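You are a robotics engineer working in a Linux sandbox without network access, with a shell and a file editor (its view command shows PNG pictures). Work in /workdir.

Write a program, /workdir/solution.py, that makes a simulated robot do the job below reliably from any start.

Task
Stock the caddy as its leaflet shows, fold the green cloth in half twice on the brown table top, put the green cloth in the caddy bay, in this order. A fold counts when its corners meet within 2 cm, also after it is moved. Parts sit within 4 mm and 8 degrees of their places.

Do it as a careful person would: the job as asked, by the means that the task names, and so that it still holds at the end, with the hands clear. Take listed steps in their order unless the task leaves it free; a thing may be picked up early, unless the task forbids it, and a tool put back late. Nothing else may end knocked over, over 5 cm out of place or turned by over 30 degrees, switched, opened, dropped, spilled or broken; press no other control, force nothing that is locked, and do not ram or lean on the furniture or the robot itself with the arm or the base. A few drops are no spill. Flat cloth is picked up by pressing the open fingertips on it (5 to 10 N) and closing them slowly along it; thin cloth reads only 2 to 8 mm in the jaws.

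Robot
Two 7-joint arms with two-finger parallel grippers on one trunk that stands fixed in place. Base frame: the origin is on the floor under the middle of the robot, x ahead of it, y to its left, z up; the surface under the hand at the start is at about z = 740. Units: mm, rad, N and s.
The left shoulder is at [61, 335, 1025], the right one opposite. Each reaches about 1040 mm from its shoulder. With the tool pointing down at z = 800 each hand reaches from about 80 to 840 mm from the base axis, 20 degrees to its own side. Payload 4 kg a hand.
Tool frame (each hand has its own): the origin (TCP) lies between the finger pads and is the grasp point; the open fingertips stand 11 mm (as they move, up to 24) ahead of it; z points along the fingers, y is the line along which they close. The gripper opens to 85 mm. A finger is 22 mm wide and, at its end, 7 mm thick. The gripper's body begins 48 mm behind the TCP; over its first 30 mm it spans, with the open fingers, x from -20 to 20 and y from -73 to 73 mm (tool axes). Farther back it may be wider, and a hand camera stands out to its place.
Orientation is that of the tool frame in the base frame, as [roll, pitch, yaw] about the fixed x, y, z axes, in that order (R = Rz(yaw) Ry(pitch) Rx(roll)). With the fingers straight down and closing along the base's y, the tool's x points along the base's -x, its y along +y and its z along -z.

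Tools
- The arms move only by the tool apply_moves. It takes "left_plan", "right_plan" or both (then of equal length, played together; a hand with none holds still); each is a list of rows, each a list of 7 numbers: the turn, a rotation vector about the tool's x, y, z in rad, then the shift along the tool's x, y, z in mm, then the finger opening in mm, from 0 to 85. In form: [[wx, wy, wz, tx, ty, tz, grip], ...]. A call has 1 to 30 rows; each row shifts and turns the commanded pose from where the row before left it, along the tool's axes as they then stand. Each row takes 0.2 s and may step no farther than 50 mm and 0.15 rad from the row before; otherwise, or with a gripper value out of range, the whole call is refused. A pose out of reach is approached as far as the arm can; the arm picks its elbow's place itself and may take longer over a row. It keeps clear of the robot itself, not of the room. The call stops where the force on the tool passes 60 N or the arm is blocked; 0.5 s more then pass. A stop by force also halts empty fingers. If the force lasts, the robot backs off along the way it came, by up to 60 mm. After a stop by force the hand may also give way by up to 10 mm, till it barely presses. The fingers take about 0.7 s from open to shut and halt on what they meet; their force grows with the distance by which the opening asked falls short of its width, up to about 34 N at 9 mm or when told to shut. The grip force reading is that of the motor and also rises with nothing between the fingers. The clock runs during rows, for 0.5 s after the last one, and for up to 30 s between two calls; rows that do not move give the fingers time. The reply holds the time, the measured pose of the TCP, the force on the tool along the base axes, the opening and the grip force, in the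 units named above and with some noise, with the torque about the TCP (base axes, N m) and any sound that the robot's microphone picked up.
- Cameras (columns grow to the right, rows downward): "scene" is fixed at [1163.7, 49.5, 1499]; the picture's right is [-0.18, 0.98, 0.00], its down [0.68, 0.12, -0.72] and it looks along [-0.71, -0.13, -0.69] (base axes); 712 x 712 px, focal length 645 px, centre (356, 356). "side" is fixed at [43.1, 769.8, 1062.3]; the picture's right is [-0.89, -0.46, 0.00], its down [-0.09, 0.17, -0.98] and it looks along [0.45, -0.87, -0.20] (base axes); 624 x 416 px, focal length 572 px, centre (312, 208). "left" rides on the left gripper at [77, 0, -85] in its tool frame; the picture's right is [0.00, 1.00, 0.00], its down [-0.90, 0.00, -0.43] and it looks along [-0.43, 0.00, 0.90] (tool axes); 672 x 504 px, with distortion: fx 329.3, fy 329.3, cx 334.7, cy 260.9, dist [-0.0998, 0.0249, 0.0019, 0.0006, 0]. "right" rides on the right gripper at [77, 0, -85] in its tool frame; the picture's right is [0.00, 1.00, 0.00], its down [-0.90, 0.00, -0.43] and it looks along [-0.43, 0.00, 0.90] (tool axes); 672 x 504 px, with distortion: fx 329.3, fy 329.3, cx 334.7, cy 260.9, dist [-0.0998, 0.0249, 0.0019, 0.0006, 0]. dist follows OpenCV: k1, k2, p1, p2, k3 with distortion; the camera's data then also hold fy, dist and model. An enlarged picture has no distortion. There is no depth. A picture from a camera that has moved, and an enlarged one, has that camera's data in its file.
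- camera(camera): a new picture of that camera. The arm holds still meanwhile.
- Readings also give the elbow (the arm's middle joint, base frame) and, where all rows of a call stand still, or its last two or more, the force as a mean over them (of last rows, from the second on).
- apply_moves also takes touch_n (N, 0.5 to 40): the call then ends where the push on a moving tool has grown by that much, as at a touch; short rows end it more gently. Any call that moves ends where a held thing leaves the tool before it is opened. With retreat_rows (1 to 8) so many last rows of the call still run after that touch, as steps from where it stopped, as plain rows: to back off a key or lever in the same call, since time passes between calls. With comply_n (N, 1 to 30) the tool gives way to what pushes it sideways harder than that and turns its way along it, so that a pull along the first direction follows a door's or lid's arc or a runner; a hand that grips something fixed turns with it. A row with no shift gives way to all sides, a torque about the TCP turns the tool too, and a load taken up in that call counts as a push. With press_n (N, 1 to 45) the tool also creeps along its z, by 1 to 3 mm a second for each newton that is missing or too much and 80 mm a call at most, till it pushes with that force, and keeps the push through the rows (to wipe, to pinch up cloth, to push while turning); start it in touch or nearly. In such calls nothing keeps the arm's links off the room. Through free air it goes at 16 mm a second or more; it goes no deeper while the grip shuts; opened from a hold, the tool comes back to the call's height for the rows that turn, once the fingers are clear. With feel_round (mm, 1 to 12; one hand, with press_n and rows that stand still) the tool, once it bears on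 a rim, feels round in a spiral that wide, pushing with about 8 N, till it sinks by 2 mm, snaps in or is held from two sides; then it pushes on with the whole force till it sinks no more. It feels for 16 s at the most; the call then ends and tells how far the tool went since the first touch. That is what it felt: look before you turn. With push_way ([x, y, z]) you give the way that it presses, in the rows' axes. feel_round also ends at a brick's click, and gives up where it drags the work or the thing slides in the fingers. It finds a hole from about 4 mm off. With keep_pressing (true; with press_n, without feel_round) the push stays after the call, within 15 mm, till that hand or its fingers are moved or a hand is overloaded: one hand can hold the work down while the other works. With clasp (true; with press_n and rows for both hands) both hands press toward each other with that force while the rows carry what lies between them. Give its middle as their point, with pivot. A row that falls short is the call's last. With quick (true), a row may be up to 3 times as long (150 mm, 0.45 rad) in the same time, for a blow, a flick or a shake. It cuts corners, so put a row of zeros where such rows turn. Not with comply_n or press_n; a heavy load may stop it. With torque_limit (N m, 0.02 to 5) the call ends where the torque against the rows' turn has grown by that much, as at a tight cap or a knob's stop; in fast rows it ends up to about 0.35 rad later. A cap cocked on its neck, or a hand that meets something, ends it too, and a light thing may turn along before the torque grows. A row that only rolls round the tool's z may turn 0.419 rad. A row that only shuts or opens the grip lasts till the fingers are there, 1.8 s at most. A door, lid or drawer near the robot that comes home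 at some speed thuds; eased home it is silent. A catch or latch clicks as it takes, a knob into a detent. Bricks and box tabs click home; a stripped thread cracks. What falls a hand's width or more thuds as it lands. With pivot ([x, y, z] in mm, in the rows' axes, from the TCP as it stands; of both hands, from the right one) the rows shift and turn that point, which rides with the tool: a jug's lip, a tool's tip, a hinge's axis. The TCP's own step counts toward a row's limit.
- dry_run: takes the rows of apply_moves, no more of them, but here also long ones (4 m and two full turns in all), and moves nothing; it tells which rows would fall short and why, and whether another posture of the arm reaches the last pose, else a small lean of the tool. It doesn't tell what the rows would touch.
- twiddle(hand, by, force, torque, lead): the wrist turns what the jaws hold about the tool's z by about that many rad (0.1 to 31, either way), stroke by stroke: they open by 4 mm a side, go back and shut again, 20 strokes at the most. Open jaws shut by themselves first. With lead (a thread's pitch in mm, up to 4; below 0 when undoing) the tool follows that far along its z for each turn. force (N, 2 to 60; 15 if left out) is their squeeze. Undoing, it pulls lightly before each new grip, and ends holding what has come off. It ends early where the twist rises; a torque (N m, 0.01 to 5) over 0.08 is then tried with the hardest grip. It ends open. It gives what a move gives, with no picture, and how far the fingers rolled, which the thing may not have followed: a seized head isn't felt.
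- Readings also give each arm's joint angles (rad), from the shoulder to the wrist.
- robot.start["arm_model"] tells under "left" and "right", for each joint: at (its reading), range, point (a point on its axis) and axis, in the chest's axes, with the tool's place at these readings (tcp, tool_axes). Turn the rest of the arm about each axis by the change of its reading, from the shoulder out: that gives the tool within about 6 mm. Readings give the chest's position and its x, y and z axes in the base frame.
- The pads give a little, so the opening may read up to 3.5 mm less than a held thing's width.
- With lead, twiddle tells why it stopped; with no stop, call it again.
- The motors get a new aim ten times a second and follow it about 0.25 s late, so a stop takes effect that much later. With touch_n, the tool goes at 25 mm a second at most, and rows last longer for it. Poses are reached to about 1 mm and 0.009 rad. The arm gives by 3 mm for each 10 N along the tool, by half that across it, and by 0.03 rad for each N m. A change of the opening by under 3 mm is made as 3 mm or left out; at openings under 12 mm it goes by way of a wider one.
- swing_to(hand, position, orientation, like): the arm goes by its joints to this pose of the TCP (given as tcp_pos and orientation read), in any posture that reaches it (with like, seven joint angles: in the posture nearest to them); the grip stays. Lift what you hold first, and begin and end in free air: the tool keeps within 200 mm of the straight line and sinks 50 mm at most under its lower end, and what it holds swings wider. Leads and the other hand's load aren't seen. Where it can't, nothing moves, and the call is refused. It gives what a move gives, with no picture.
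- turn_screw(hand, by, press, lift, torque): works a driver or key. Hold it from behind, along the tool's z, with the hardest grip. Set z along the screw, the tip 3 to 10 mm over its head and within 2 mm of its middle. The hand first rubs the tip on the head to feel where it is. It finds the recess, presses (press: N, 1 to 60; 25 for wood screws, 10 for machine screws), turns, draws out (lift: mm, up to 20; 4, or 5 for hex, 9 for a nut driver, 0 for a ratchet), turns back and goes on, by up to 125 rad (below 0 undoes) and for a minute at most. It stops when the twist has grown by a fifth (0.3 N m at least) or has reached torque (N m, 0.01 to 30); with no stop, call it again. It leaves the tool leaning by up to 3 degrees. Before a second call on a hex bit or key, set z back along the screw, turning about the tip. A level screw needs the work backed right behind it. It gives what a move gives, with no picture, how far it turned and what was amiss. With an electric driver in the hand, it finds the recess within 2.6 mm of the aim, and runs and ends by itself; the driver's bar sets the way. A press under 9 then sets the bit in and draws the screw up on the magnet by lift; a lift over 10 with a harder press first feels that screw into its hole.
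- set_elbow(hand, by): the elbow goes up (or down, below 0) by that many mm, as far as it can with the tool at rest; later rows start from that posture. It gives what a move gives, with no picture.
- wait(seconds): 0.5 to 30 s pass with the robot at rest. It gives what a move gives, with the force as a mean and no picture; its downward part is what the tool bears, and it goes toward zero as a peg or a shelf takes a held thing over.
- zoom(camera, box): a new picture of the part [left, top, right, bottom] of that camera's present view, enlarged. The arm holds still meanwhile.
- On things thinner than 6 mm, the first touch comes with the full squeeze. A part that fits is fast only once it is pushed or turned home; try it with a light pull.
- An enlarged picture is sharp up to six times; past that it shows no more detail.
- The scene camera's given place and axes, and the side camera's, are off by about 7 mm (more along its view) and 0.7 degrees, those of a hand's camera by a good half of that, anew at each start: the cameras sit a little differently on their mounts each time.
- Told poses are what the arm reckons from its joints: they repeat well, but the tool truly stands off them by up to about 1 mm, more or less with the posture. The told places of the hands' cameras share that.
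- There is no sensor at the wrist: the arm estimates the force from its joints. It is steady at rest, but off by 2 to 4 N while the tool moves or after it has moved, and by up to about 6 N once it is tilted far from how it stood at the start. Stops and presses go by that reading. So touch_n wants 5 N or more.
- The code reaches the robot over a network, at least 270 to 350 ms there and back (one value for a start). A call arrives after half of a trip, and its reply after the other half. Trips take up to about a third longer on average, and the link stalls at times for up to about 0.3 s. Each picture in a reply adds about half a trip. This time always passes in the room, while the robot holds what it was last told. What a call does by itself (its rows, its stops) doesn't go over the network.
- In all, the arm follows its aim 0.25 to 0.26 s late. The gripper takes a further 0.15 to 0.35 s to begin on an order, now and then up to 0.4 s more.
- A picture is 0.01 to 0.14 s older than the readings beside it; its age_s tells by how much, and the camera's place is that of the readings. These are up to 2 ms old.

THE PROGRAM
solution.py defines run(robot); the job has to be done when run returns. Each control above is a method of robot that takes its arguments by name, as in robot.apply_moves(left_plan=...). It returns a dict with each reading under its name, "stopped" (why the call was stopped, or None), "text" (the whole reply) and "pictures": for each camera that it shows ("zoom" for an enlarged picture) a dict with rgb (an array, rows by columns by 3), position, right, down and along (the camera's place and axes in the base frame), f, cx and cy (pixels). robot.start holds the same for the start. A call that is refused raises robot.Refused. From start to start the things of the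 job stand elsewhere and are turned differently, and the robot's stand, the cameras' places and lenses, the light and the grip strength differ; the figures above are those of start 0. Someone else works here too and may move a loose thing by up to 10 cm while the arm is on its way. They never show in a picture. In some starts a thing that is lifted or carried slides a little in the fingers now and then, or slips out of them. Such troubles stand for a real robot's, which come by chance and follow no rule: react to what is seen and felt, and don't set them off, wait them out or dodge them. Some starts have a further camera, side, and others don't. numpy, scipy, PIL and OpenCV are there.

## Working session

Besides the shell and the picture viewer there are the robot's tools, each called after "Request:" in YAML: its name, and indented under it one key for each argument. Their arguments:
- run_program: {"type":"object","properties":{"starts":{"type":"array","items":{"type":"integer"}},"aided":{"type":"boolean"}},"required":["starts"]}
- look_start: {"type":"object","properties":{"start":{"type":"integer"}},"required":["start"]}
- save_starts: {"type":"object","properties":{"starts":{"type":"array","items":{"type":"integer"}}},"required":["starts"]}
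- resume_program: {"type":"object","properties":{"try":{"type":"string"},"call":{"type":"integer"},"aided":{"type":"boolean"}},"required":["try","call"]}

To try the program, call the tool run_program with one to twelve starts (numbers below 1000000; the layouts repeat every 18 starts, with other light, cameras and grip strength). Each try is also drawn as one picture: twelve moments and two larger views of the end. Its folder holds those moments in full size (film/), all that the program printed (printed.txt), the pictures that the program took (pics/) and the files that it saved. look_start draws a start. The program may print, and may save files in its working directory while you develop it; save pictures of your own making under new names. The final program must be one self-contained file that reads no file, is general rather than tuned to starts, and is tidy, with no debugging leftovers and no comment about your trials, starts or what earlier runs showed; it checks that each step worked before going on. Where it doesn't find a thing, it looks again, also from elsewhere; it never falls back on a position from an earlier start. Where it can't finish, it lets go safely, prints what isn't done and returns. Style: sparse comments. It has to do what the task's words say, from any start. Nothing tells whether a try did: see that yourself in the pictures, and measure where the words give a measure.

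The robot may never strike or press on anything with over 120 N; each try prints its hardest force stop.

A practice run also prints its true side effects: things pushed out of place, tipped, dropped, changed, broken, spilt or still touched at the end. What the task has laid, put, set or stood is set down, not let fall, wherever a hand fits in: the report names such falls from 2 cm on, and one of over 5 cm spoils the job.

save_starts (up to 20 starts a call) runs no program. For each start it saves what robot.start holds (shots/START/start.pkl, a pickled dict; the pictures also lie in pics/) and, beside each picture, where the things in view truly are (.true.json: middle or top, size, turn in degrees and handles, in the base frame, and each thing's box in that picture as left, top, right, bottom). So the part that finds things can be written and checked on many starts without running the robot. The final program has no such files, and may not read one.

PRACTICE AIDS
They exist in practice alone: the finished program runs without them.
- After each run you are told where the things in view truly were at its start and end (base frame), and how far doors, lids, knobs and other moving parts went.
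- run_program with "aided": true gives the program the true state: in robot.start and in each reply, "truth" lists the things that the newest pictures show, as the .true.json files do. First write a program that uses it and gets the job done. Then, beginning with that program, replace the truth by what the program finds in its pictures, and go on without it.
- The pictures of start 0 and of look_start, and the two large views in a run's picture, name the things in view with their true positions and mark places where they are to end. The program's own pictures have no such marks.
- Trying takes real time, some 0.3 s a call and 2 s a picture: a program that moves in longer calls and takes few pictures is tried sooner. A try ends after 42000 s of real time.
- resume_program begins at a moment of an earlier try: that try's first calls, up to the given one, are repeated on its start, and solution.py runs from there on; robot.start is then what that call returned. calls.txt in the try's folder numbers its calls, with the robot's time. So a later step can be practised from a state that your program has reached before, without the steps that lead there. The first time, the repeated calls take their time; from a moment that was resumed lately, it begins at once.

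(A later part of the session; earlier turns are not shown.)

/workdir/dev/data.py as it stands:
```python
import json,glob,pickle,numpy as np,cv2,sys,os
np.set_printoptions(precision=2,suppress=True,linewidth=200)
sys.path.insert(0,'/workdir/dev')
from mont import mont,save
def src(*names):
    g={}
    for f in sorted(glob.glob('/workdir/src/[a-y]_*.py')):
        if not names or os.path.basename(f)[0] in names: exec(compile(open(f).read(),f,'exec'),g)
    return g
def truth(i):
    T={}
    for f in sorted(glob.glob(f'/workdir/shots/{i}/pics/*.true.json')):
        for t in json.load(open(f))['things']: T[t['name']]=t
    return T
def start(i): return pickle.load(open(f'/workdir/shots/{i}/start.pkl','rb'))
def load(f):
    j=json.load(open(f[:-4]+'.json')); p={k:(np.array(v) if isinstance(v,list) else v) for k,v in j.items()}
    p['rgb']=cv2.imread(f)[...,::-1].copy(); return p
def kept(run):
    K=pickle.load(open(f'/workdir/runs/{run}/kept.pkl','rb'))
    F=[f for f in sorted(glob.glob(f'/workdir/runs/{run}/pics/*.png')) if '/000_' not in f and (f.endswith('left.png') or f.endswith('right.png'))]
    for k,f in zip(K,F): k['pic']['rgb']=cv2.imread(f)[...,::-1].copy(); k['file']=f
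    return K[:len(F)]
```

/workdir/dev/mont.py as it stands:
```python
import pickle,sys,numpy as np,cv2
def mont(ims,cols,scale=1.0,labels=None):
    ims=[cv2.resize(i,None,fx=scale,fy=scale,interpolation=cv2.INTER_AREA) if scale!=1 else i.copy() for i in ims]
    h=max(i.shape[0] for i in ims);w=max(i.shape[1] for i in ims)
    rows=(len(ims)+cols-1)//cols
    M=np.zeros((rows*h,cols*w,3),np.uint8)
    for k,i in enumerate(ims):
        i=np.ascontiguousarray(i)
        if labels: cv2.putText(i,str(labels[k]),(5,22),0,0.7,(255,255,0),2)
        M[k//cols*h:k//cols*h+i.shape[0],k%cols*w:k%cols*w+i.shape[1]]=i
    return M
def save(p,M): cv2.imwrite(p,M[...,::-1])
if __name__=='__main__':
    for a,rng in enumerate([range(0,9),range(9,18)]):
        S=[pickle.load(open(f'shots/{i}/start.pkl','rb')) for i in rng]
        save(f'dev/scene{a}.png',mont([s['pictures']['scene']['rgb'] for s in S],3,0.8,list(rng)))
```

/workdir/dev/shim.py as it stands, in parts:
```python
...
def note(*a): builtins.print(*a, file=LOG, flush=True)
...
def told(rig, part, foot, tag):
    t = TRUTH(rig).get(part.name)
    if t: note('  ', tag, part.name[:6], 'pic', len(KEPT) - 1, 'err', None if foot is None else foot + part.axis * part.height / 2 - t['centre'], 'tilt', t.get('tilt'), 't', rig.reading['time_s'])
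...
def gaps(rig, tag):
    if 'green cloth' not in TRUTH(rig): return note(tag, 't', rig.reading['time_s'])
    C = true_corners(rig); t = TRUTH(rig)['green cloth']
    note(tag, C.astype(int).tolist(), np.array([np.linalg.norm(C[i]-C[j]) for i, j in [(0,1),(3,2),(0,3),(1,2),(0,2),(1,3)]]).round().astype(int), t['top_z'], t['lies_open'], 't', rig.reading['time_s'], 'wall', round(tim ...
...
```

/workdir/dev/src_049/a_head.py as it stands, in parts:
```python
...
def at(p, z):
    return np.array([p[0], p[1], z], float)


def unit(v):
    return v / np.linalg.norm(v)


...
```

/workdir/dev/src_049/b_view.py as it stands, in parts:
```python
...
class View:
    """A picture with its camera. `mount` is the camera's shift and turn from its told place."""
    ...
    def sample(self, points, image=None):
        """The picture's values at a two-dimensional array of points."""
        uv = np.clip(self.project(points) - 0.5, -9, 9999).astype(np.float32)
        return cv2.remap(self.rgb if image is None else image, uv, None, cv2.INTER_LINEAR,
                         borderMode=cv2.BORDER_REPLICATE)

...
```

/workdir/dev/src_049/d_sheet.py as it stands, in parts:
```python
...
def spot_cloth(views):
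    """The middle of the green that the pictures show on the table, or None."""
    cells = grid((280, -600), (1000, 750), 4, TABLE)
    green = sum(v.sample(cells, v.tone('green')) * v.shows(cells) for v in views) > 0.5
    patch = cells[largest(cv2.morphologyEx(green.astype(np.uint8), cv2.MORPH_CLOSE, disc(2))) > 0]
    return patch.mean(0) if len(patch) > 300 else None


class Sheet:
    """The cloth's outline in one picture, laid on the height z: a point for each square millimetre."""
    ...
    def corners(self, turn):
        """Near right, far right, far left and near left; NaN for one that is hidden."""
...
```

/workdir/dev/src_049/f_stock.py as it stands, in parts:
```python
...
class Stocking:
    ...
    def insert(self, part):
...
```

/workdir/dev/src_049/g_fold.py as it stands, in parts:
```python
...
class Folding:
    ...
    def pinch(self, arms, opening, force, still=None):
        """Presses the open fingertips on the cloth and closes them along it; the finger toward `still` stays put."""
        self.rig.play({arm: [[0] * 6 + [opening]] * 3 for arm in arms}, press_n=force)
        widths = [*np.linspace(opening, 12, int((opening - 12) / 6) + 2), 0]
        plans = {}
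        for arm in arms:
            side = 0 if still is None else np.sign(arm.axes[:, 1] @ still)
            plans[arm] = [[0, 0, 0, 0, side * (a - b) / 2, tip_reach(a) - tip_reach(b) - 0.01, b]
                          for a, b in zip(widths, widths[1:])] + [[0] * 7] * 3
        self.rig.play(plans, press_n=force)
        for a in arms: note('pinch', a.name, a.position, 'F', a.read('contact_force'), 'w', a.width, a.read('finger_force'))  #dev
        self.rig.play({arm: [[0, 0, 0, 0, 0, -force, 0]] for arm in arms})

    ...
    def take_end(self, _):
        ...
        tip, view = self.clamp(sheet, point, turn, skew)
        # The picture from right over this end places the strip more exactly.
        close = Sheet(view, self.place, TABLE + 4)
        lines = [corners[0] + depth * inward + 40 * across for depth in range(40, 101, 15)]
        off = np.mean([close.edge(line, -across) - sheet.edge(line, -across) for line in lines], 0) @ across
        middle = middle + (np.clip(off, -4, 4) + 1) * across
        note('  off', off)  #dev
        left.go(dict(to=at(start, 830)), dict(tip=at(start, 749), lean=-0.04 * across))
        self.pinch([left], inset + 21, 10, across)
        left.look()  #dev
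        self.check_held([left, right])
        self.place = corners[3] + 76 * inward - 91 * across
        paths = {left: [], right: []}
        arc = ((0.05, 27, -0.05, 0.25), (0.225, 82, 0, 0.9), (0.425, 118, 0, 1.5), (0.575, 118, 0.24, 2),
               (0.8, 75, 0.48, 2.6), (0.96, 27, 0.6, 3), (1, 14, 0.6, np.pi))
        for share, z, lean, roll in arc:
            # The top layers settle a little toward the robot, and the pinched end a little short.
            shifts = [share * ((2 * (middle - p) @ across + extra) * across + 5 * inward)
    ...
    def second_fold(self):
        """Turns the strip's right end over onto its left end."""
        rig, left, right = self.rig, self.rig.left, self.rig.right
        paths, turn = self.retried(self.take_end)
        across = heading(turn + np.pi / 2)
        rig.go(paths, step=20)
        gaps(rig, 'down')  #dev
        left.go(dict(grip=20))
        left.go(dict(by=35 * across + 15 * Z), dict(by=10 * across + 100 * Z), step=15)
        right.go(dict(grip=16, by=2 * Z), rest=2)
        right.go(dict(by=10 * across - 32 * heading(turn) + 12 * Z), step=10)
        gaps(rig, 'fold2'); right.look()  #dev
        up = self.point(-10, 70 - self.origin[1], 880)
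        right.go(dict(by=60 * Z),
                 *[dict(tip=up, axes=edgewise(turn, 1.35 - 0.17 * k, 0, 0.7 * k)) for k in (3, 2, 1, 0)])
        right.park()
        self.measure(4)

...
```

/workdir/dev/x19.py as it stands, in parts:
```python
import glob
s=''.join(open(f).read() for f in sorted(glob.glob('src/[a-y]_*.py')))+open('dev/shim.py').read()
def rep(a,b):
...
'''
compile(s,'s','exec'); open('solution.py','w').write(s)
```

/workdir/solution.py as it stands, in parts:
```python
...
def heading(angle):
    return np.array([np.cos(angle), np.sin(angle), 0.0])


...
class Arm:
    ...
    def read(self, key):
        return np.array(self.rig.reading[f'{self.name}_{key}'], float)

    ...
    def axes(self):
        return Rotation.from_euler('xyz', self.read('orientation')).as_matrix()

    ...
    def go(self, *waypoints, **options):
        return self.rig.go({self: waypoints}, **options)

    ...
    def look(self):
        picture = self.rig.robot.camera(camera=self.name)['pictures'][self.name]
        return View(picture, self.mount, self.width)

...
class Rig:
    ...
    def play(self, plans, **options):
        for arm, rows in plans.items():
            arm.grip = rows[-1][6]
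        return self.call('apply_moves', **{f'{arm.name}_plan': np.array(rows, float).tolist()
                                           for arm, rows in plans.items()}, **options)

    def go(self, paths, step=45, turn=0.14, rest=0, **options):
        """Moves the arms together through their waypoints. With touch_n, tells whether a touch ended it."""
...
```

View /workdir/dev/a.png

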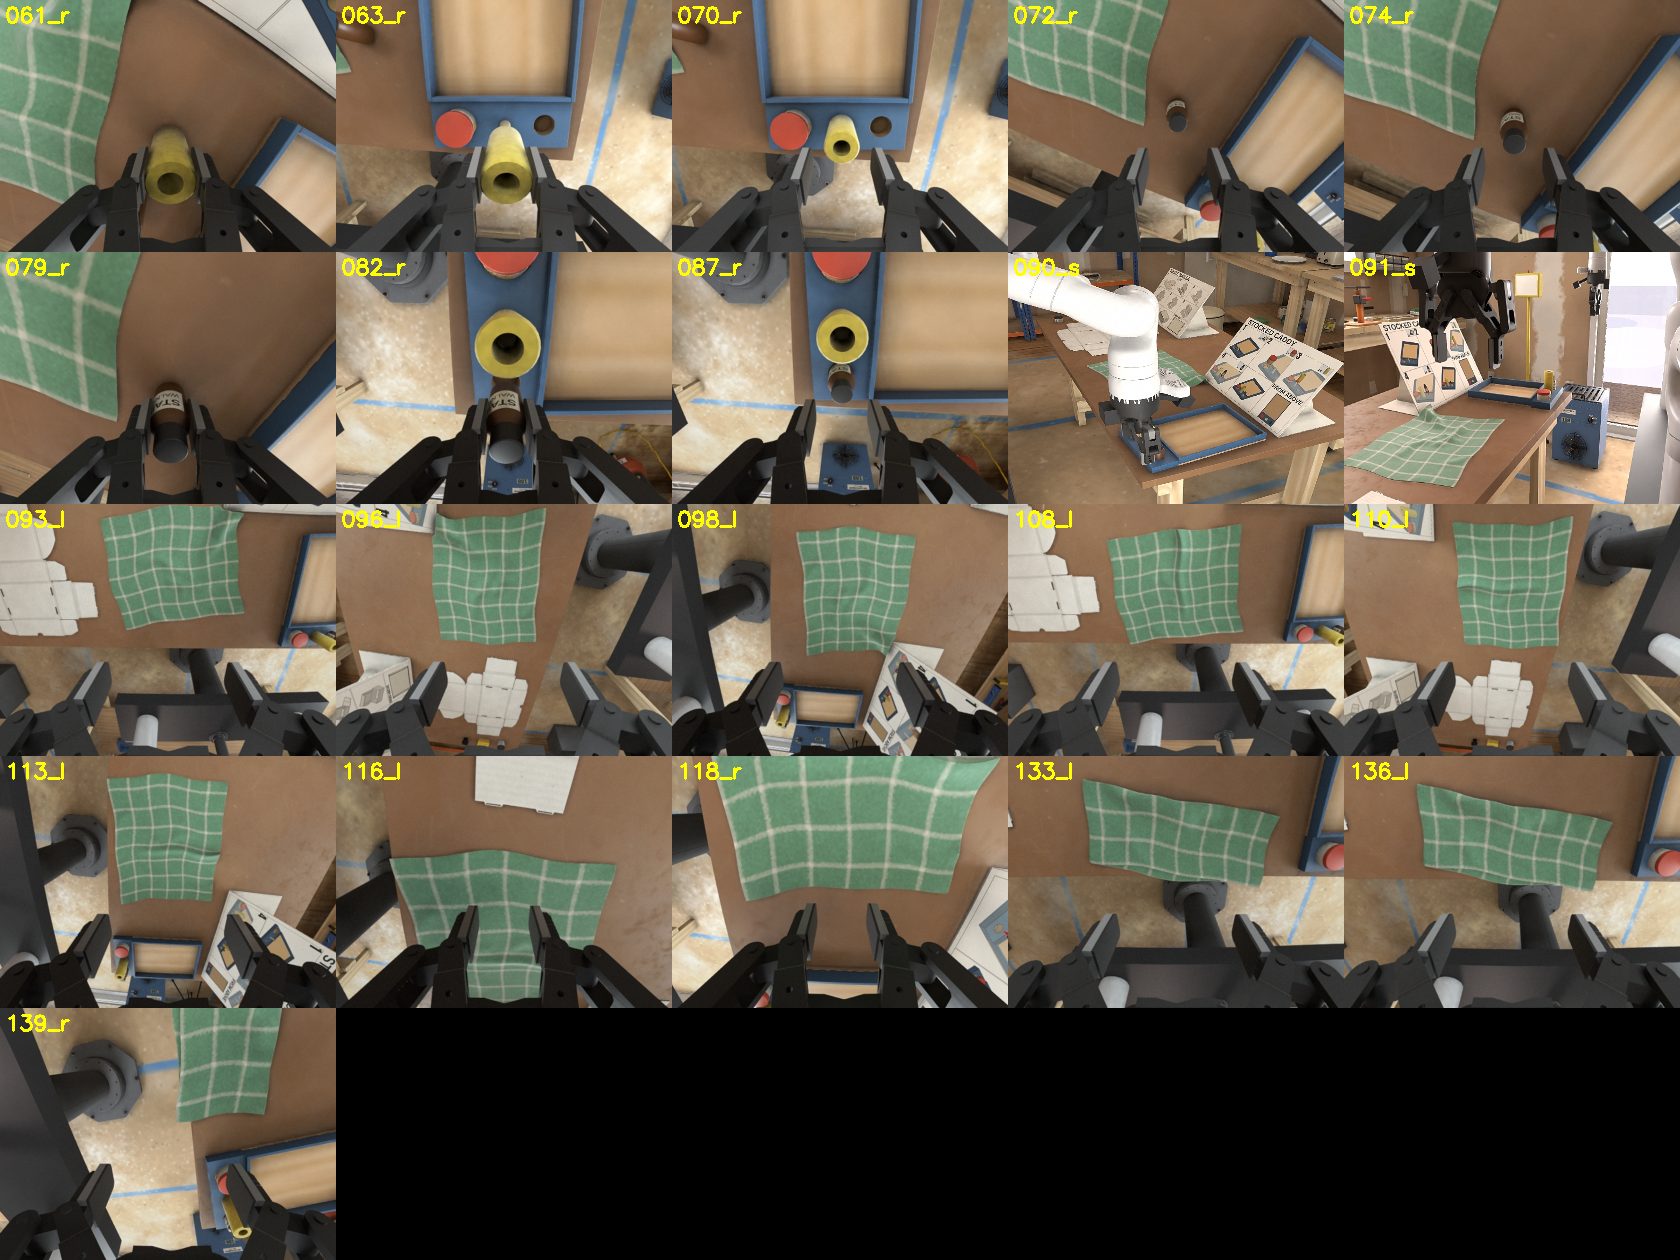

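```bash
cd /workdir; cat dev/shim.py; for r in runs/048_start*; do echo "== $r $(( ${r##*start} % 18 ))"; grep -E '^(fold1|down|fold2|pinch left|clamped|  jaws|seen 2)' $r/log.txt | cut -c1-130 | sed -n '2,9p' | grep -v 'fold1'; done
```

```text
# ---- dev shim
import builtins, time, pickle
np.set_printoptions(precision=1, suppress=True, linewidth=200)
LOG = open('log.txt', 'w'); T0 = time.time(); KEPT = []; _TR = {}
def note(*a): builtins.print(*a, file=LOG, flush=True)
def TRUTH(rig):
    for t in rig.reading.get('truth') or []: _TR[t['name']] = t
    return _TR
def keep(arm, picture):
    KEPT.append(dict(hand=arm.name, pic={k: v for k, v in picture.items() if k != 'rgb'}, mount=arm.mount.copy(), width=arm.width,
                     pos=arm.position, axes=arm.axes, time=arm.rig.reading['time_s'], truth={k: v for k, v in TRUTH(arm.rig).items() if 'mailer' not in k}))
    pickle.dump(KEPT, open('kept.pkl', 'wb'))
def told(rig, part, foot, tag):
    t = TRUTH(rig).get(part.name)
    if t: note('  ', tag, part.name[:6], 'pic', len(KEPT) - 1, 'err', None if foot is None else foot + part.axis * part.height / 2 - t['centre'], 'tilt', t.get('tilt'), 't', rig.reading['time_s'])
LAY={0: [440, 133, 1047], 1: [513, 178, 1006], 2: [452, 84, 1089], 3: [518, 167, 1016], 4: [451, 91, 1085], 5: [507, 197, 997], 6: [376, 18, 991], 7: [498, 218, 982], 8: [450, 91, 1073], 9: [456, 56, 983], 10: [453, 77, 1071], 11: [376, -6, 1084], 12: [534, 100, 1018], 13: [375, 29, 1032], 14: [512, 181, 1012], 15: [432, 159, 1090], 16: [453, 82, 1039], 17: [376, 10, 1022]}
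def layout(robot):
    p=np.array(robot.start['left_tcp_pos']); return min(LAY,key=lambda k:np.linalg.norm(p-LAY[k]))
def true_corners(rig): return np.array(TRUTH(rig)['green cloth']['own_corners'])
def gaps(rig, tag):
    if 'green cloth' not in TRUTH(rig): return note(tag, 't', rig.reading['time_s'])
    C = true_corners(rig); t = TRUTH(rig)['green cloth']
    note(tag, C.astype(int).tolist(), np.array([np.linalg.norm(C[i]-C[j]) for i, j in [(0,1),(3,2),(0,3),(1,2),(0,2),(1,3)]]).round().astype(int), t['top_z'], t['lies_open'], 't', rig.reading['time_s'], 'wall', round(time.time()-T0))
def peek(rig, P, half=170, cam='scene'):
    pic = rig.robot.start['pictures'].get(cam)
    if pic is None: return
    v = View(pic); u = v.project(P); k = half * v.focal[0] / v.local(P)[2]; H, W = pic['rgb'].shape[:2]
    box = [int(max(0, u[0]-k)), int(max(0, u[1]-k)), int(min(W, u[0]+k)), int(min(H, u[1]+k))]
    if box[2] - box[0] > 20 and box[3] - box[1] > 20: rig.robot.zoom(camera=cam, box=box)
CAD = {0:(570,-308),1:(617,-214),2:(559,-338),3:(586,-272),4:(513,-364),5:(610,-221),6:(521,-358),7:(538,-224),8:(556,-333),9:(604,-321),10:(553,-318),11:(550,-361),12:(587,-319),13:(600,-366),14:(668,-265),15:(571,-253),16:(568,-298),17:(545,-367)}
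def layout(rig): return min(CAD, key=lambda k: dist(CAD[k], TRUTH(rig)['blue caddy']['centre']))
def AIDED(rig): return 'green cloth' in TRUTH(rig)
def nadir(arm, p, yaw, tag):
    if not np.isfinite(p).all(): return
    arm.fly(arm.pulled_in(at(p, TABLE + 135) + 77 * heading(yaw)), yaw); arm.look(); note(tag, len(KEPT) - 1, p.round(1).tolist())
def flap(rig, tag):
    if AIDED(rig):
        arm = rig.right; note('FLAP', tag, ((true_corners(rig) - arm.position) @ arm.axes - 24 * Z).round().astype(int).tolist())
== runs/048_start421 7
seen 2 55479 [-28.2  53.8 123.7  45.  182.7 407.6  31.3 417.9]
seen 2 55378 [-29.   53.8 123.5  45.1 182.7 407.4  31.9 417.7]
  jaws 2.7 27.7 [ 1.2 -2.5  5.3] [0.4 0.4 0.8] [-27.7  56.5 -23.7  63.5  33.3 421.5  29.3 416.5] [ -8.2  77.9 745.5]
clamped [[304, -67, 756], [308, -60, 752], [365, 298, 741], [361, 293, 742]] [  9   6 365 363 370 357] 756.0 0.54 t 357.0 wall 131
pinch left [439.8 -39.1 765.5] F [-5.2 -3.9  9.4] w 11.2 28.1
down [[369, 285, 768], [373, 283, 769], [370, 296, 741], [367, 290, 742]] [ 5  7 27 31 29 29] 773.0 0.27 t 374.9 wall 1523
fold2 [[363, 291, 743], [366, 287, 746], [370, 296, 741], [367, 290, 742]] [ 6  7  4 11  9  5] 774.0 0.27 t 382.1 wall 1601
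== runs/048_start423 9
seen 2 55378 [-26.5  57.7 120.1  45.1 180.2 407.6  28.6 417.9]
seen 2 55349 [-26.5  57.4 119.6  44.8 180.  407.5  28.6 417.7]
  jaws 2.5 39.6 [ 0.7  0.  -0.9] [-0.3  0.1  0.8] [-29.5  54.7 -24.5  61.7  32.5 419.7  29.5 413.7] [ -7.   81.6 745.5]
clamped [[350, -161, 755], [355, -154, 751], [412, 204, 741], [409, 198, 742]] [  9   7 364 363 370 356] 755.0 0.53 t 184.5 wall 7
pinch left [ 485.5 -130.9  765.5] F [-1.  -3.7  9.9] w 10.5 38.4
down [[411, 199, 769], [420, 193, 773], [418, 204, 741], [415, 199, 742]] [12  6 27 34 29 32] 787.0 0.26 t 202.1 wall 1030
fold2 [[409, 207, 742], [416, 204, 745], [418, 204, 741], [415, 199, 742]] [ 8  6 10  4 10  6] 787.0 0.26 t 209.5 wall 1107
== runs/048_start424 10
seen 2 55005 [-24.8  56.4 120.2  42.6 182.2 405.7  31.3 416.7]
seen 2 55045 [-25.3  56.3 119.6  42.7 181.5 406.3  31.1 417.1]
  jaws 2.3 40.5 [-1.  -0.5  8.4] [-0.2 -0.3  1. ] [-31.1  53.6 -25.2  61.6  32.7 419.   29.7 413. ] [ -7.   80.7 745.5]
clamped [[299, -159, 756], [305, -151, 752], [365, 206, 741], [362, 200, 742]] [ 11   7 365 362 371 356] 756.0 0.53 t 186.4 wall 8
pinch left [ 437.6 -131.6  765.4] F [-2.9 -3.3  9.6] w 10.4 37.1
down [[364, 201, 770], [372, 196, 771], [369, 207, 741], [365, 201, 742]] [ 9  7 28 32 30 30] 776.0 0.27 t 204.2 wall 1086
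fold2 [[359, 208, 742], [365, 203, 745], [369, 207, 741], [365, 201, 742]] [ 8  7  9  7 10  4] 776.0 0.27 t 211.2 wall 1157
== runs/048_start425 11
seen 2 55337 [-27.6  55.1 122.5  45.2 182.4 407.4  30.9 418.4]
seen 2 55247 [-28.8  54.9 121.9  45.7 181.7 407.4  30.6 418.2]
  jaws 2.8 24.4 [ 3.4  0.9 -0.4] [-0.1 -0.2  0.6] [-29.2  57.6 -24.2  64.6  33.8 422.6  30.8 416.6] [ -7.1  79.1 745.5]
clamped [[302, -200, 755], [307, -193, 752], [365, 165, 741], [362, 159, 742]] [  9   7 364 363 371 356] 756.0 0.53 t 206.7 wall 8
pinch left [ 439.  -172.7  765.5] F [-4.2 -2.1 10.3] w 10.4 22.1
down [[366, 152, 769], [370, 149, 768], [369, 164, 741], [366, 158, 742]] [ 5  7 28 31 31 28] 770.0 0.26 t 224.2 wall 1124
fold2 [[359, 159, 743], [366, 157, 746], [368, 163, 741], [365, 157, 742]] [ 8  7  6  8 10  4] 771.0 0.27 t 232.1 wall 1205
== runs/048_start429 15
seen 2 55799 [-26.8  54.7 123.4  43.4 184.1 406.8  32.3 418. ]
seen 2 55791 [-27.3  54.3 123.1  43.7 183.9 406.9  32.4 417.7]
  jaws 2.9 30.0 [ 0.4 -1.1  8.8] [ 0.1 -0.9  1.2] [-27.7  53.5 -23.7  61.5  33.3 419.5  30.3 413.5] [ -8.1  78.4 745.5]
clamped [[304, -98, 756], [308, -90, 752], [365, 268, 741], [362, 262, 742]] [ 10   7 365 363 371 356] 756.0 0.54 t 198.0 wall 801
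pinch left [441.5 -68.4 765.2] F [-0.4 -3.5  9.8] w 11.2 27.8
down [[370, 259, 767], [374, 256, 766], [371, 266, 741], [368, 260, 742]] [ 5  7 25 27 27 25] 783.0 0.26 t 215.9 wall 1050
fold2 [[365, 268, 744], [368, 264, 746], [371, 266, 741], [368, 260, 742]] [5 7 9 6 7 6] 779.0 0.27 t 223.6 wall 1123
== runs/048_start430 16
seen 2 55077 [-26.1  54.4 122.2  43.  180.9 404.3  29.8 415.1]
seen 2 55211 [-26.6  53.6 121.7  42.7 180.5 404.1  29.6 414.8]
  jaws 2.8 24.0 [-1.1 -3.   3.6] [-0.6 -0.7  1.1] [-30.4  51.6 -25.4  58.6  31.6 416.6  29.6 409.6] [ -7.   77.7 745.5]
clamped [[350, -137, 756], [355, -130, 752], [412, 228, 741], [410, 221, 743]] [  9   8 363 363 371 355] 756.0 0.53 t 187.3 wall 7
pinch left [ 487.  -107.3  765.4] F [-2.3 -2.3  9.8] w 11.2 24.0
down [[413, 222, 767], [420, 220, 767], [416, 229, 741], [413, 222, 743]] [ 7  8 24 28 27 25] 774.0 0.27 t 204.8 wall 1009
fold2 [[409, 231, 743], [415, 226, 746], [416, 229, 741], [413, 222, 742]] [ 8  8 10  6  8  6] 774.0 0.27 t 213.3 wall 1092
== runs/048_start431 17
seen 2 55139 [-25.9  55.7 119.1  43.7 183.2 405.9  32.  418.2]
seen 2 55027 [-24.6  55.9 119.2  44.5 183.2 406.4  32.8 418.6]
  jaws 2.7 26.5 [ 0.3 -0.9  2.9] [-0.3  0.   0.6] [-30.5  53.6 -25.6  62.6  32.3 419.9  28.3 412.9] [ -7.1  80.3 745.5]
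clamped [[300, -213, 758], [305, -204, 753], [365, 153, 741], [361, 146, 742]] [ 11   8 364 362 372 355] 758.0 0.53 t 179.9 wall 7
pinch left [ 434.7 -184.1  765.4] F [-2.6 -4.8  9.2] w 10.6 26.8
down [[367, 145, 771], [372, 141, 770], [370, 152, 741], [366, 145, 742]] [ 6  8 29 31 31 29] 786.0 0.26 t 197.1 wall 961
fold2 [[361, 154, 742], [367, 151, 745], [369, 152, 741], [366, 145, 742]] [ 7  8 10  5  8  7] 788.0 0.26 t 204.4 wall 1037
== runs/048_start432 0
seen 2 55631 [-26.6  54.8 123.6  45.6 181.4 408.2  29.5 417.7]
seen 2 55625 [-27.4  54.9 123.5  45.7 181.3 408.4  29.5 417.6]
  jaws 2.9 24.8 [ 1.3 -0.6  3.9] [0.6 0.4 0.2] [-29.   56.8 -25.   64.8  32.  422.8  30.  416.8] [ -7.   79.  745.5]
clamped [[303, -152, 756], [307, -144, 753], [364, 214, 741], [362, 208, 742]] [  9   6 365 363 371 356] 756.0 0.53 t 309.1 wall 1
pinch left [ 441.7 -125.4  765.5] F [-2.7 -5.2 10.2] w 10.8 24.2
down [[365, 200, 769], [369, 198, 769], [371, 211, 741], [368, 206, 742]] [ 4  6 28 31 31 28] 785.0 0.26 t 327.3 wall 1332
fold2 [[357, 206, 742], [362, 206, 746], [370, 211, 741], [367, 205, 742]] [ 6  7 10 11 14  6] 787.0 0.27 t 334.9 wall 1409
== runs/048_start433 1
seen 2 54994 [-25.5  53.7 121.9  47.2 179.7 404.6  28.8 416. ]
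seen 2 54843 [-25.4  53.4 121.4  47.4 179.4 404.6  28.9 415.9]
  jaws 2.4 43.5 [ 1.5 -1.   1.1] [ 0.1 -0.3  0.3] [-26.8  56.  -23.9  62.   32.  419.3  29.  416.3] [ -8.   77.9 745.5]
clamped [[402, -45, 757], [405, -39, 753], [463, 318, 741], [460, 315, 742]] [  8   4 365 362 368 358] 757.0 0.53 t 215.9 wall 948
pinch left [537.7 -14.3 765.6] F [-2.4 -2.8  8.7] w 10.4 39.8
down [[461, 307, 770], [465, 306, 769], [466, 317, 741], [463, 314, 742]] [ 4  4 29 30 31 28] 771.0 0.28 t 233.6 wall 1178
fold2 [[456, 311, 742], [459, 308, 746], [466, 317, 741], [463, 314, 742]] [ 6  4  8 12 12  8] 765.0 0.28 t 241.0 wall 1247
== runs/048_start434 2
seen 2 54818 [-20.2  58.1 119.7  43.5 181.7 405.7  30.9 417. ]
seen 2 54670 [-19.2  57.6 119.7  43.6 181.5 405.5  31.4 416.9]
  jaws 2.4 44.0 [1.  1.7 3.1] [-0.4 -0.2  0.9] [-29.3  53.7 -24.3  61.7  34.5 419.1  30.6 413.1] [ -6.9  82.2 745.5]
clamped [[298, -174, 755], [303, -166, 751], [364, 191, 741], [360, 185, 742]] [ 10   7 365 362 371 356] 755.0 0.53 t 249.5 wall 1
pinch left [ 434.2 -145.2  765.3] F [-5.1 -3.   9.4] w 10.0 41.4
down [[357, 188, 765], [366, 183, 770], [372, 191, 741], [368, 185, 742]] [11  7 26 31 28 28] 790.0 0.26 t 266.8 wall 1208
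fold2 [[357, 196, 741], [363, 192, 745], [372, 191, 741], [368, 185, 742]] [ 8  7 16 10 16  9] 790.0 0.26 t 274.2 wall 1276
== runs/048_start435 3
seen 2 55373 [-28.2  55.2 124.   45.9 183.2 407.6  32.4 417.8]
seen 2 55424 [-28.   54.6 123.7  45.7 183.  407.9  32.5 418. ]
  jaws 2.7 23.8 [-1.7  2.8  1.8] [ 0.7 -0.2  0.7] [-28.1  54.5 -23.1  61.5  33.9 420.5  29.9 414.5] [ -8.1  78.8 745.5]
clamped [[354, -95, 755], [359, -88, 752], [416, 271, 741], [412, 265, 742]] [  9   7 365 364 371 357] 755.0 0.54 t 193.9 wall 801
pinch left [490.4 -65.2 765.8] F [-6.2 -2.4  9.7] w 11.0 23.7
down [[420, 261, 767], [425, 259, 766], [420, 271, 741], [416, 265, 742]] [ 5  7 26 28 28 26] 781.0 0.27 t 212.5 wall 1069
fold2 [[416, 269, 744], [420, 265, 746], [420, 271, 741], [416, 265, 742]] [6 7 4 8 5 6] 781.0 0.27 t 219.8 wall 1144
== runs/048_start437 5
seen 2 54955 [-24.6  54.4 123.1  44.6 180.1 406.5  28.8 416.1]
seen 2 54951 [-24.2  53.6 122.6  44.7 179.7 406.7  28.7 416.3]
  jaws 2.5 34.2 [ 1.2 -0.7  4.7] [ 0.5 -0.4  1.3] [-29.3  52.3 -24.3  60.3  31.9 418.   28.8 412. ] [ -8.   77.9 745.5]
clamped [[353, -59, 756], [358, -51, 752], [412, 307, 741], [409, 301, 742]] [ 10   7 365 362 371 356] 756.0 0.54 t 196.1 wall 827
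pinch left [490.7 -26.  766.2] F [-2.9 -3.4 10. ] w 10.9 30.3
down [[409, 300, 764], [415, 298, 765], [421, 306, 741], [417, 301, 742]] [ 6  6 23 26 27 23] 788.0 0.26 t 215.4 wall 1081
fold2 [[406, 307, 741], [412, 304, 744], [421, 306, 741], [417, 301, 742]] [ 7  6 13 10 15  6] 788.0 0.27 t 223.2 wall 1160
```

```bash
cd /workdir; cat > dev/t84.py <<'E'
import sys; sys.path.insert(0,'dev')
from data import *
g=src(); g['note']=lambda *a:None; globals().update(g)
ims=[];lab=[]
for n in sys.argv[1:]:
    r=glob.glob(f'runs/{n}')[0] if '_' in n else sorted(glob.glob(f'runs/*_start{n}'))[-1]
    strip=None
    for f in sorted(glob.glob(r+'/pics/*left.png'))[4:]:
        v=View(load(f),None,85); p=spot_cloth([v])
        if p is None or v.told[2]<1000: continue
        try: s=Sheet(v,p,744)
        except Exception: continue
        if 47000<s.area<66000: strip=s
        if 24000<s.area<36000: break
    C=strip.corners(0); across=unit(C[3]-C[0]); inward=np.cross(across,Z); m=(C[0]+C[3])/2
    a,b=np.meshgrid(np.arange(180,-25,-0.45),np.arange(215,-25,-0.45),indexing='ij')
    P=at(m,746)+a[...,None]*inward+b[...,None]*across
    im=v.sample(P).astype(np.uint8).copy()
    cont=cv2.findContours(strip.mask,cv2.RETR_EXTERNAL,cv2.CHAIN_APPROX_NONE)[0][0][:,0]
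    Q=strip.cells[cont[:,1],cont[:,0]]-m; qa,qb=Q@inward,Q@across
    for x,y in zip(qa,qb):
        cv2.circle(im,(int((215-abs(y))/0.45),int((180-x)/0.45)),0,(255,0,0) if y<0 else (0,0,255),-1)
    ims.append(im); lab.append(n)
save('dev/a.png',mont(ims,3,1,lab))
E
python3 dev/t84.py 451 469 439 455 473 457 441 445 453
```

```text
(no output)
```

View /workdir/dev/a.png

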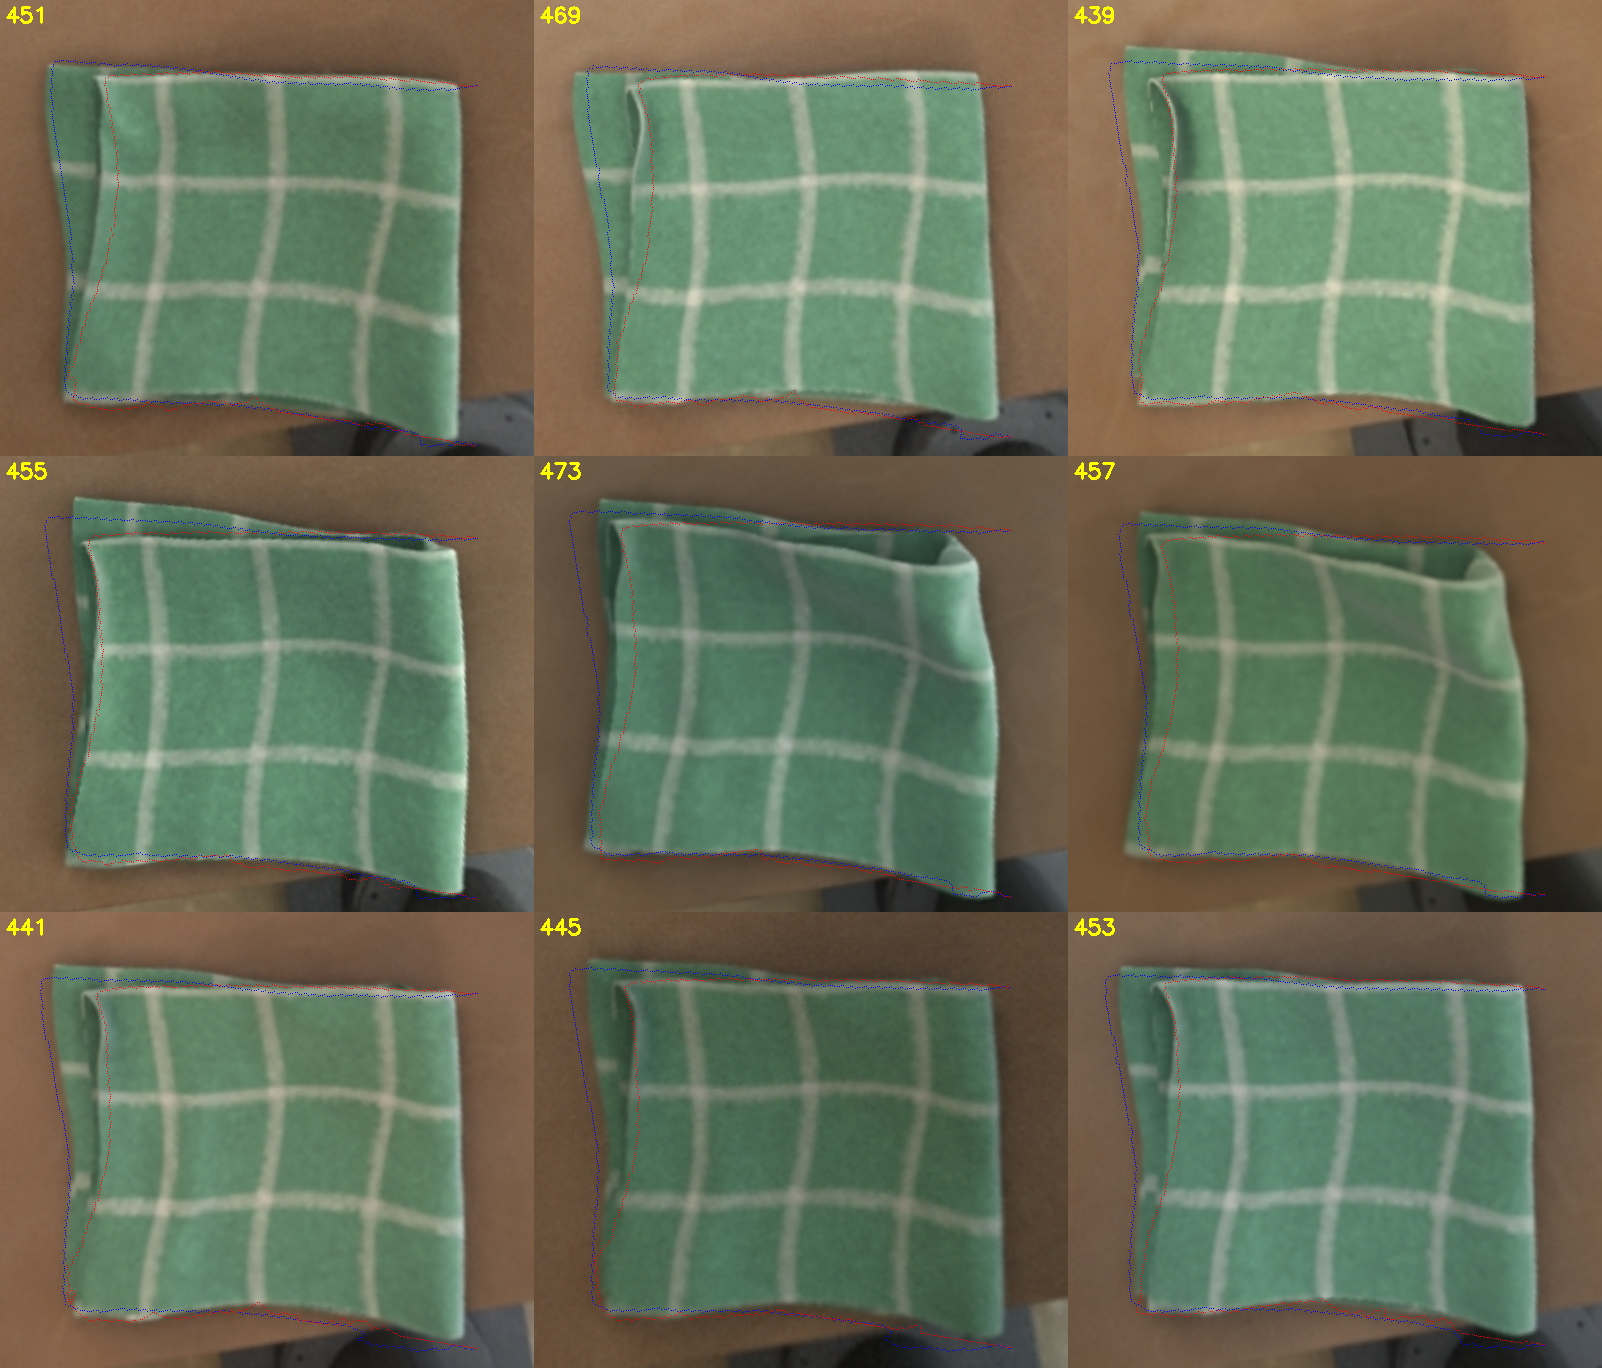

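```bash
cd /workdir
sed -n 214,266p src/g_fold.py
cat > dev/x20.py <<'E'
import glob
s=''.join(open(f).read() for f in sorted(glob.glob('src/[a-y]_*.py')))+open('dev/shim.py').read()
def rep(a,b):
    global s
    assert s.count(a)==1,a; s=s.replace(a,b)
rep("        self.pinch([left], inset + 21, 10, across)\n","        gaps(self.rig, 'arrived'); note('PLAN', across[:2].tolist(), middle[:2].tolist(), held[:2].tolist(), tip[:2].tolist(), start[:2].tolist(), corners[:, :2].round(1).tolist())\n        self.pinch([left], inset + 21, 10, across)\n        gaps(self.rig, 'pinched')\n")
rep("        widths = [*np.linspace(opening, 12","        gaps(self.rig, 'pressed'); note('  at', *[a.position for a in arms])\n        widths = [*np.linspace(opening, 12")
rep("        self.rig.play(plans, press_n=force)\n","        self.rig.play(plans, press_n=force)\n        gaps(self.rig, 'closed'); note('  at', *[a.position for a in arms])\n")
rep("""        across = heading(turn + np.pi / 2)
        rig.go(paths, step=20)
""","""        across = heading(turn + np.pi / 2)
        for k in range(7):
            rig.go({a: p[k:k + 1] for a, p in paths.items()}, step=20)
            gaps(rig, f'arc{k}'); note('  miss', *[a.position + 24 * a.axes[:, 2] - p[k]['tip'] for a, p in paths.items()], left.read('contact_force'), right.read('contact_force'))
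            if k in (1, 3, 5, 6): left.look()
""")
rep("        right.go(dict(grip=16, by=2 * Z), rest=2)\n","        gaps(rig, 'leftoff'); left.look()\n        right.go(dict(grip=16, by=2 * Z), rest=2)\n        gaps(rig, 'opened')\n")
compile(s,'s','exec'); open('solution.py','w').write(s)
E
python3 dev/x20.py && python3 -m pyflakes solution.py
```

```text
        self.check_held([arm])
        return tip, view

    def take_end(self, _):
        """The right hand clamps the strip's two right corners, the left pinches that end. Gives their way across."""
        left, right, inset = self.rig.left, self.rig.right, 41
        sheet, corners, point = self.bring_out(2, -24, self.SLANT, 12, 38)
        across, middle = unit(corners[3] - corners[0]), (corners[0] + corners[3]) / 2
        inward = np.cross(across, Z)
        turn, skew = angle_of(inward), -0.42 if corners[3][1] < 230 else -0.55
        crease = sheet.edge(corners[0] + 60 * across + 20 * inward, inward)
        held = sheet.edge(crease - 20 * inward + 100 * across, -across) + inset * across
        start = held - (inset + 21) / 2 * across
        left.fly(at(start + 40 * inward + 240 * across, 930), turn + np.pi, grip=inset + 21)
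        tip, view = self.clamp(sheet, point, turn, skew)
        # The picture from right over this end places the strip more exactly.
        close = Sheet(view, self.place, TABLE + 4)
        lines = [corners[0] + depth * inward + 40 * across for depth in range(40, 101, 15)]
        off = np.mean([close.edge(line, -across) - sheet.edge(line, -across) for line in lines], 0) @ across
        middle = middle + (np.clip(off, -4, 4) + 1) * across
        note('  off', off)  #dev
        left.go(dict(to=at(start, 830)), dict(tip=at(start, 749), lean=-0.04 * across))
        self.pinch([left], inset + 21, 10, across)
        left.look()  #dev
        self.check_held([left, right])
        self.place = corners[3] + 76 * inward - 91 * across
        paths = {left: [], right: []}
        arc = ((0.05, 27, -0.05, 0.25), (0.225, 82, 0, 0.9), (0.425, 118, 0, 1.5), (0.575, 118, 0.24, 2),
               (0.8, 75, 0.48, 2.6), (0.96, 27, 0.6, 3), (1, 14, 0.6, np.pi))
        for share, z, lean, roll in arc:
            # The top layers settle a little toward the robot, and the pinched end a little short.
            shifts = [share * ((2 * (middle - p) @ across + extra) * across + 5 * inward)
                      for p, extra in ((held, 19), (tip, -2))]
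            paths[left].append(dict(tip=at(held + shifts[0], 743 + z), lean=lean * across))
            paths[right].append(dict(tip=at(tip + shifts[1], 745 + 1.12 * z),
                                     axes=edgewise(turn, 0.45 + 0.2 * np.sin(roll), skew, roll)))
        return paths, turn

    def second_fold(self):
        """Turns the strip's right end over onto its left end."""
        rig, left, right = self.rig, self.rig.left, self.rig.right
        paths, turn = self.retried(self.take_end)
        across = heading(turn + np.pi / 2)
        rig.go(paths, step=20)
        gaps(rig, 'down')  #dev
        left.go(dict(grip=20))
        left.go(dict(by=35 * across + 15 * Z), dict(by=10 * across + 100 * Z), step=15)
        right.go(dict(grip=16, by=2 * Z), rest=2)
        right.go(dict(by=10 * across - 32 * heading(turn) + 12 * Z), step=10)
        gaps(rig, 'fold2'); right.look()  #dev
        up = self.point(-10, 70 - self.origin[1], 880)
        right.go(dict(by=60 * Z),
                 *[dict(tip=up, axes=edgewise(turn, 1.35 - 0.17 * k, 0, 0.7 * k)) for k in (3, 2, 1, 0)])
python3.13: No module named pyflakes
```

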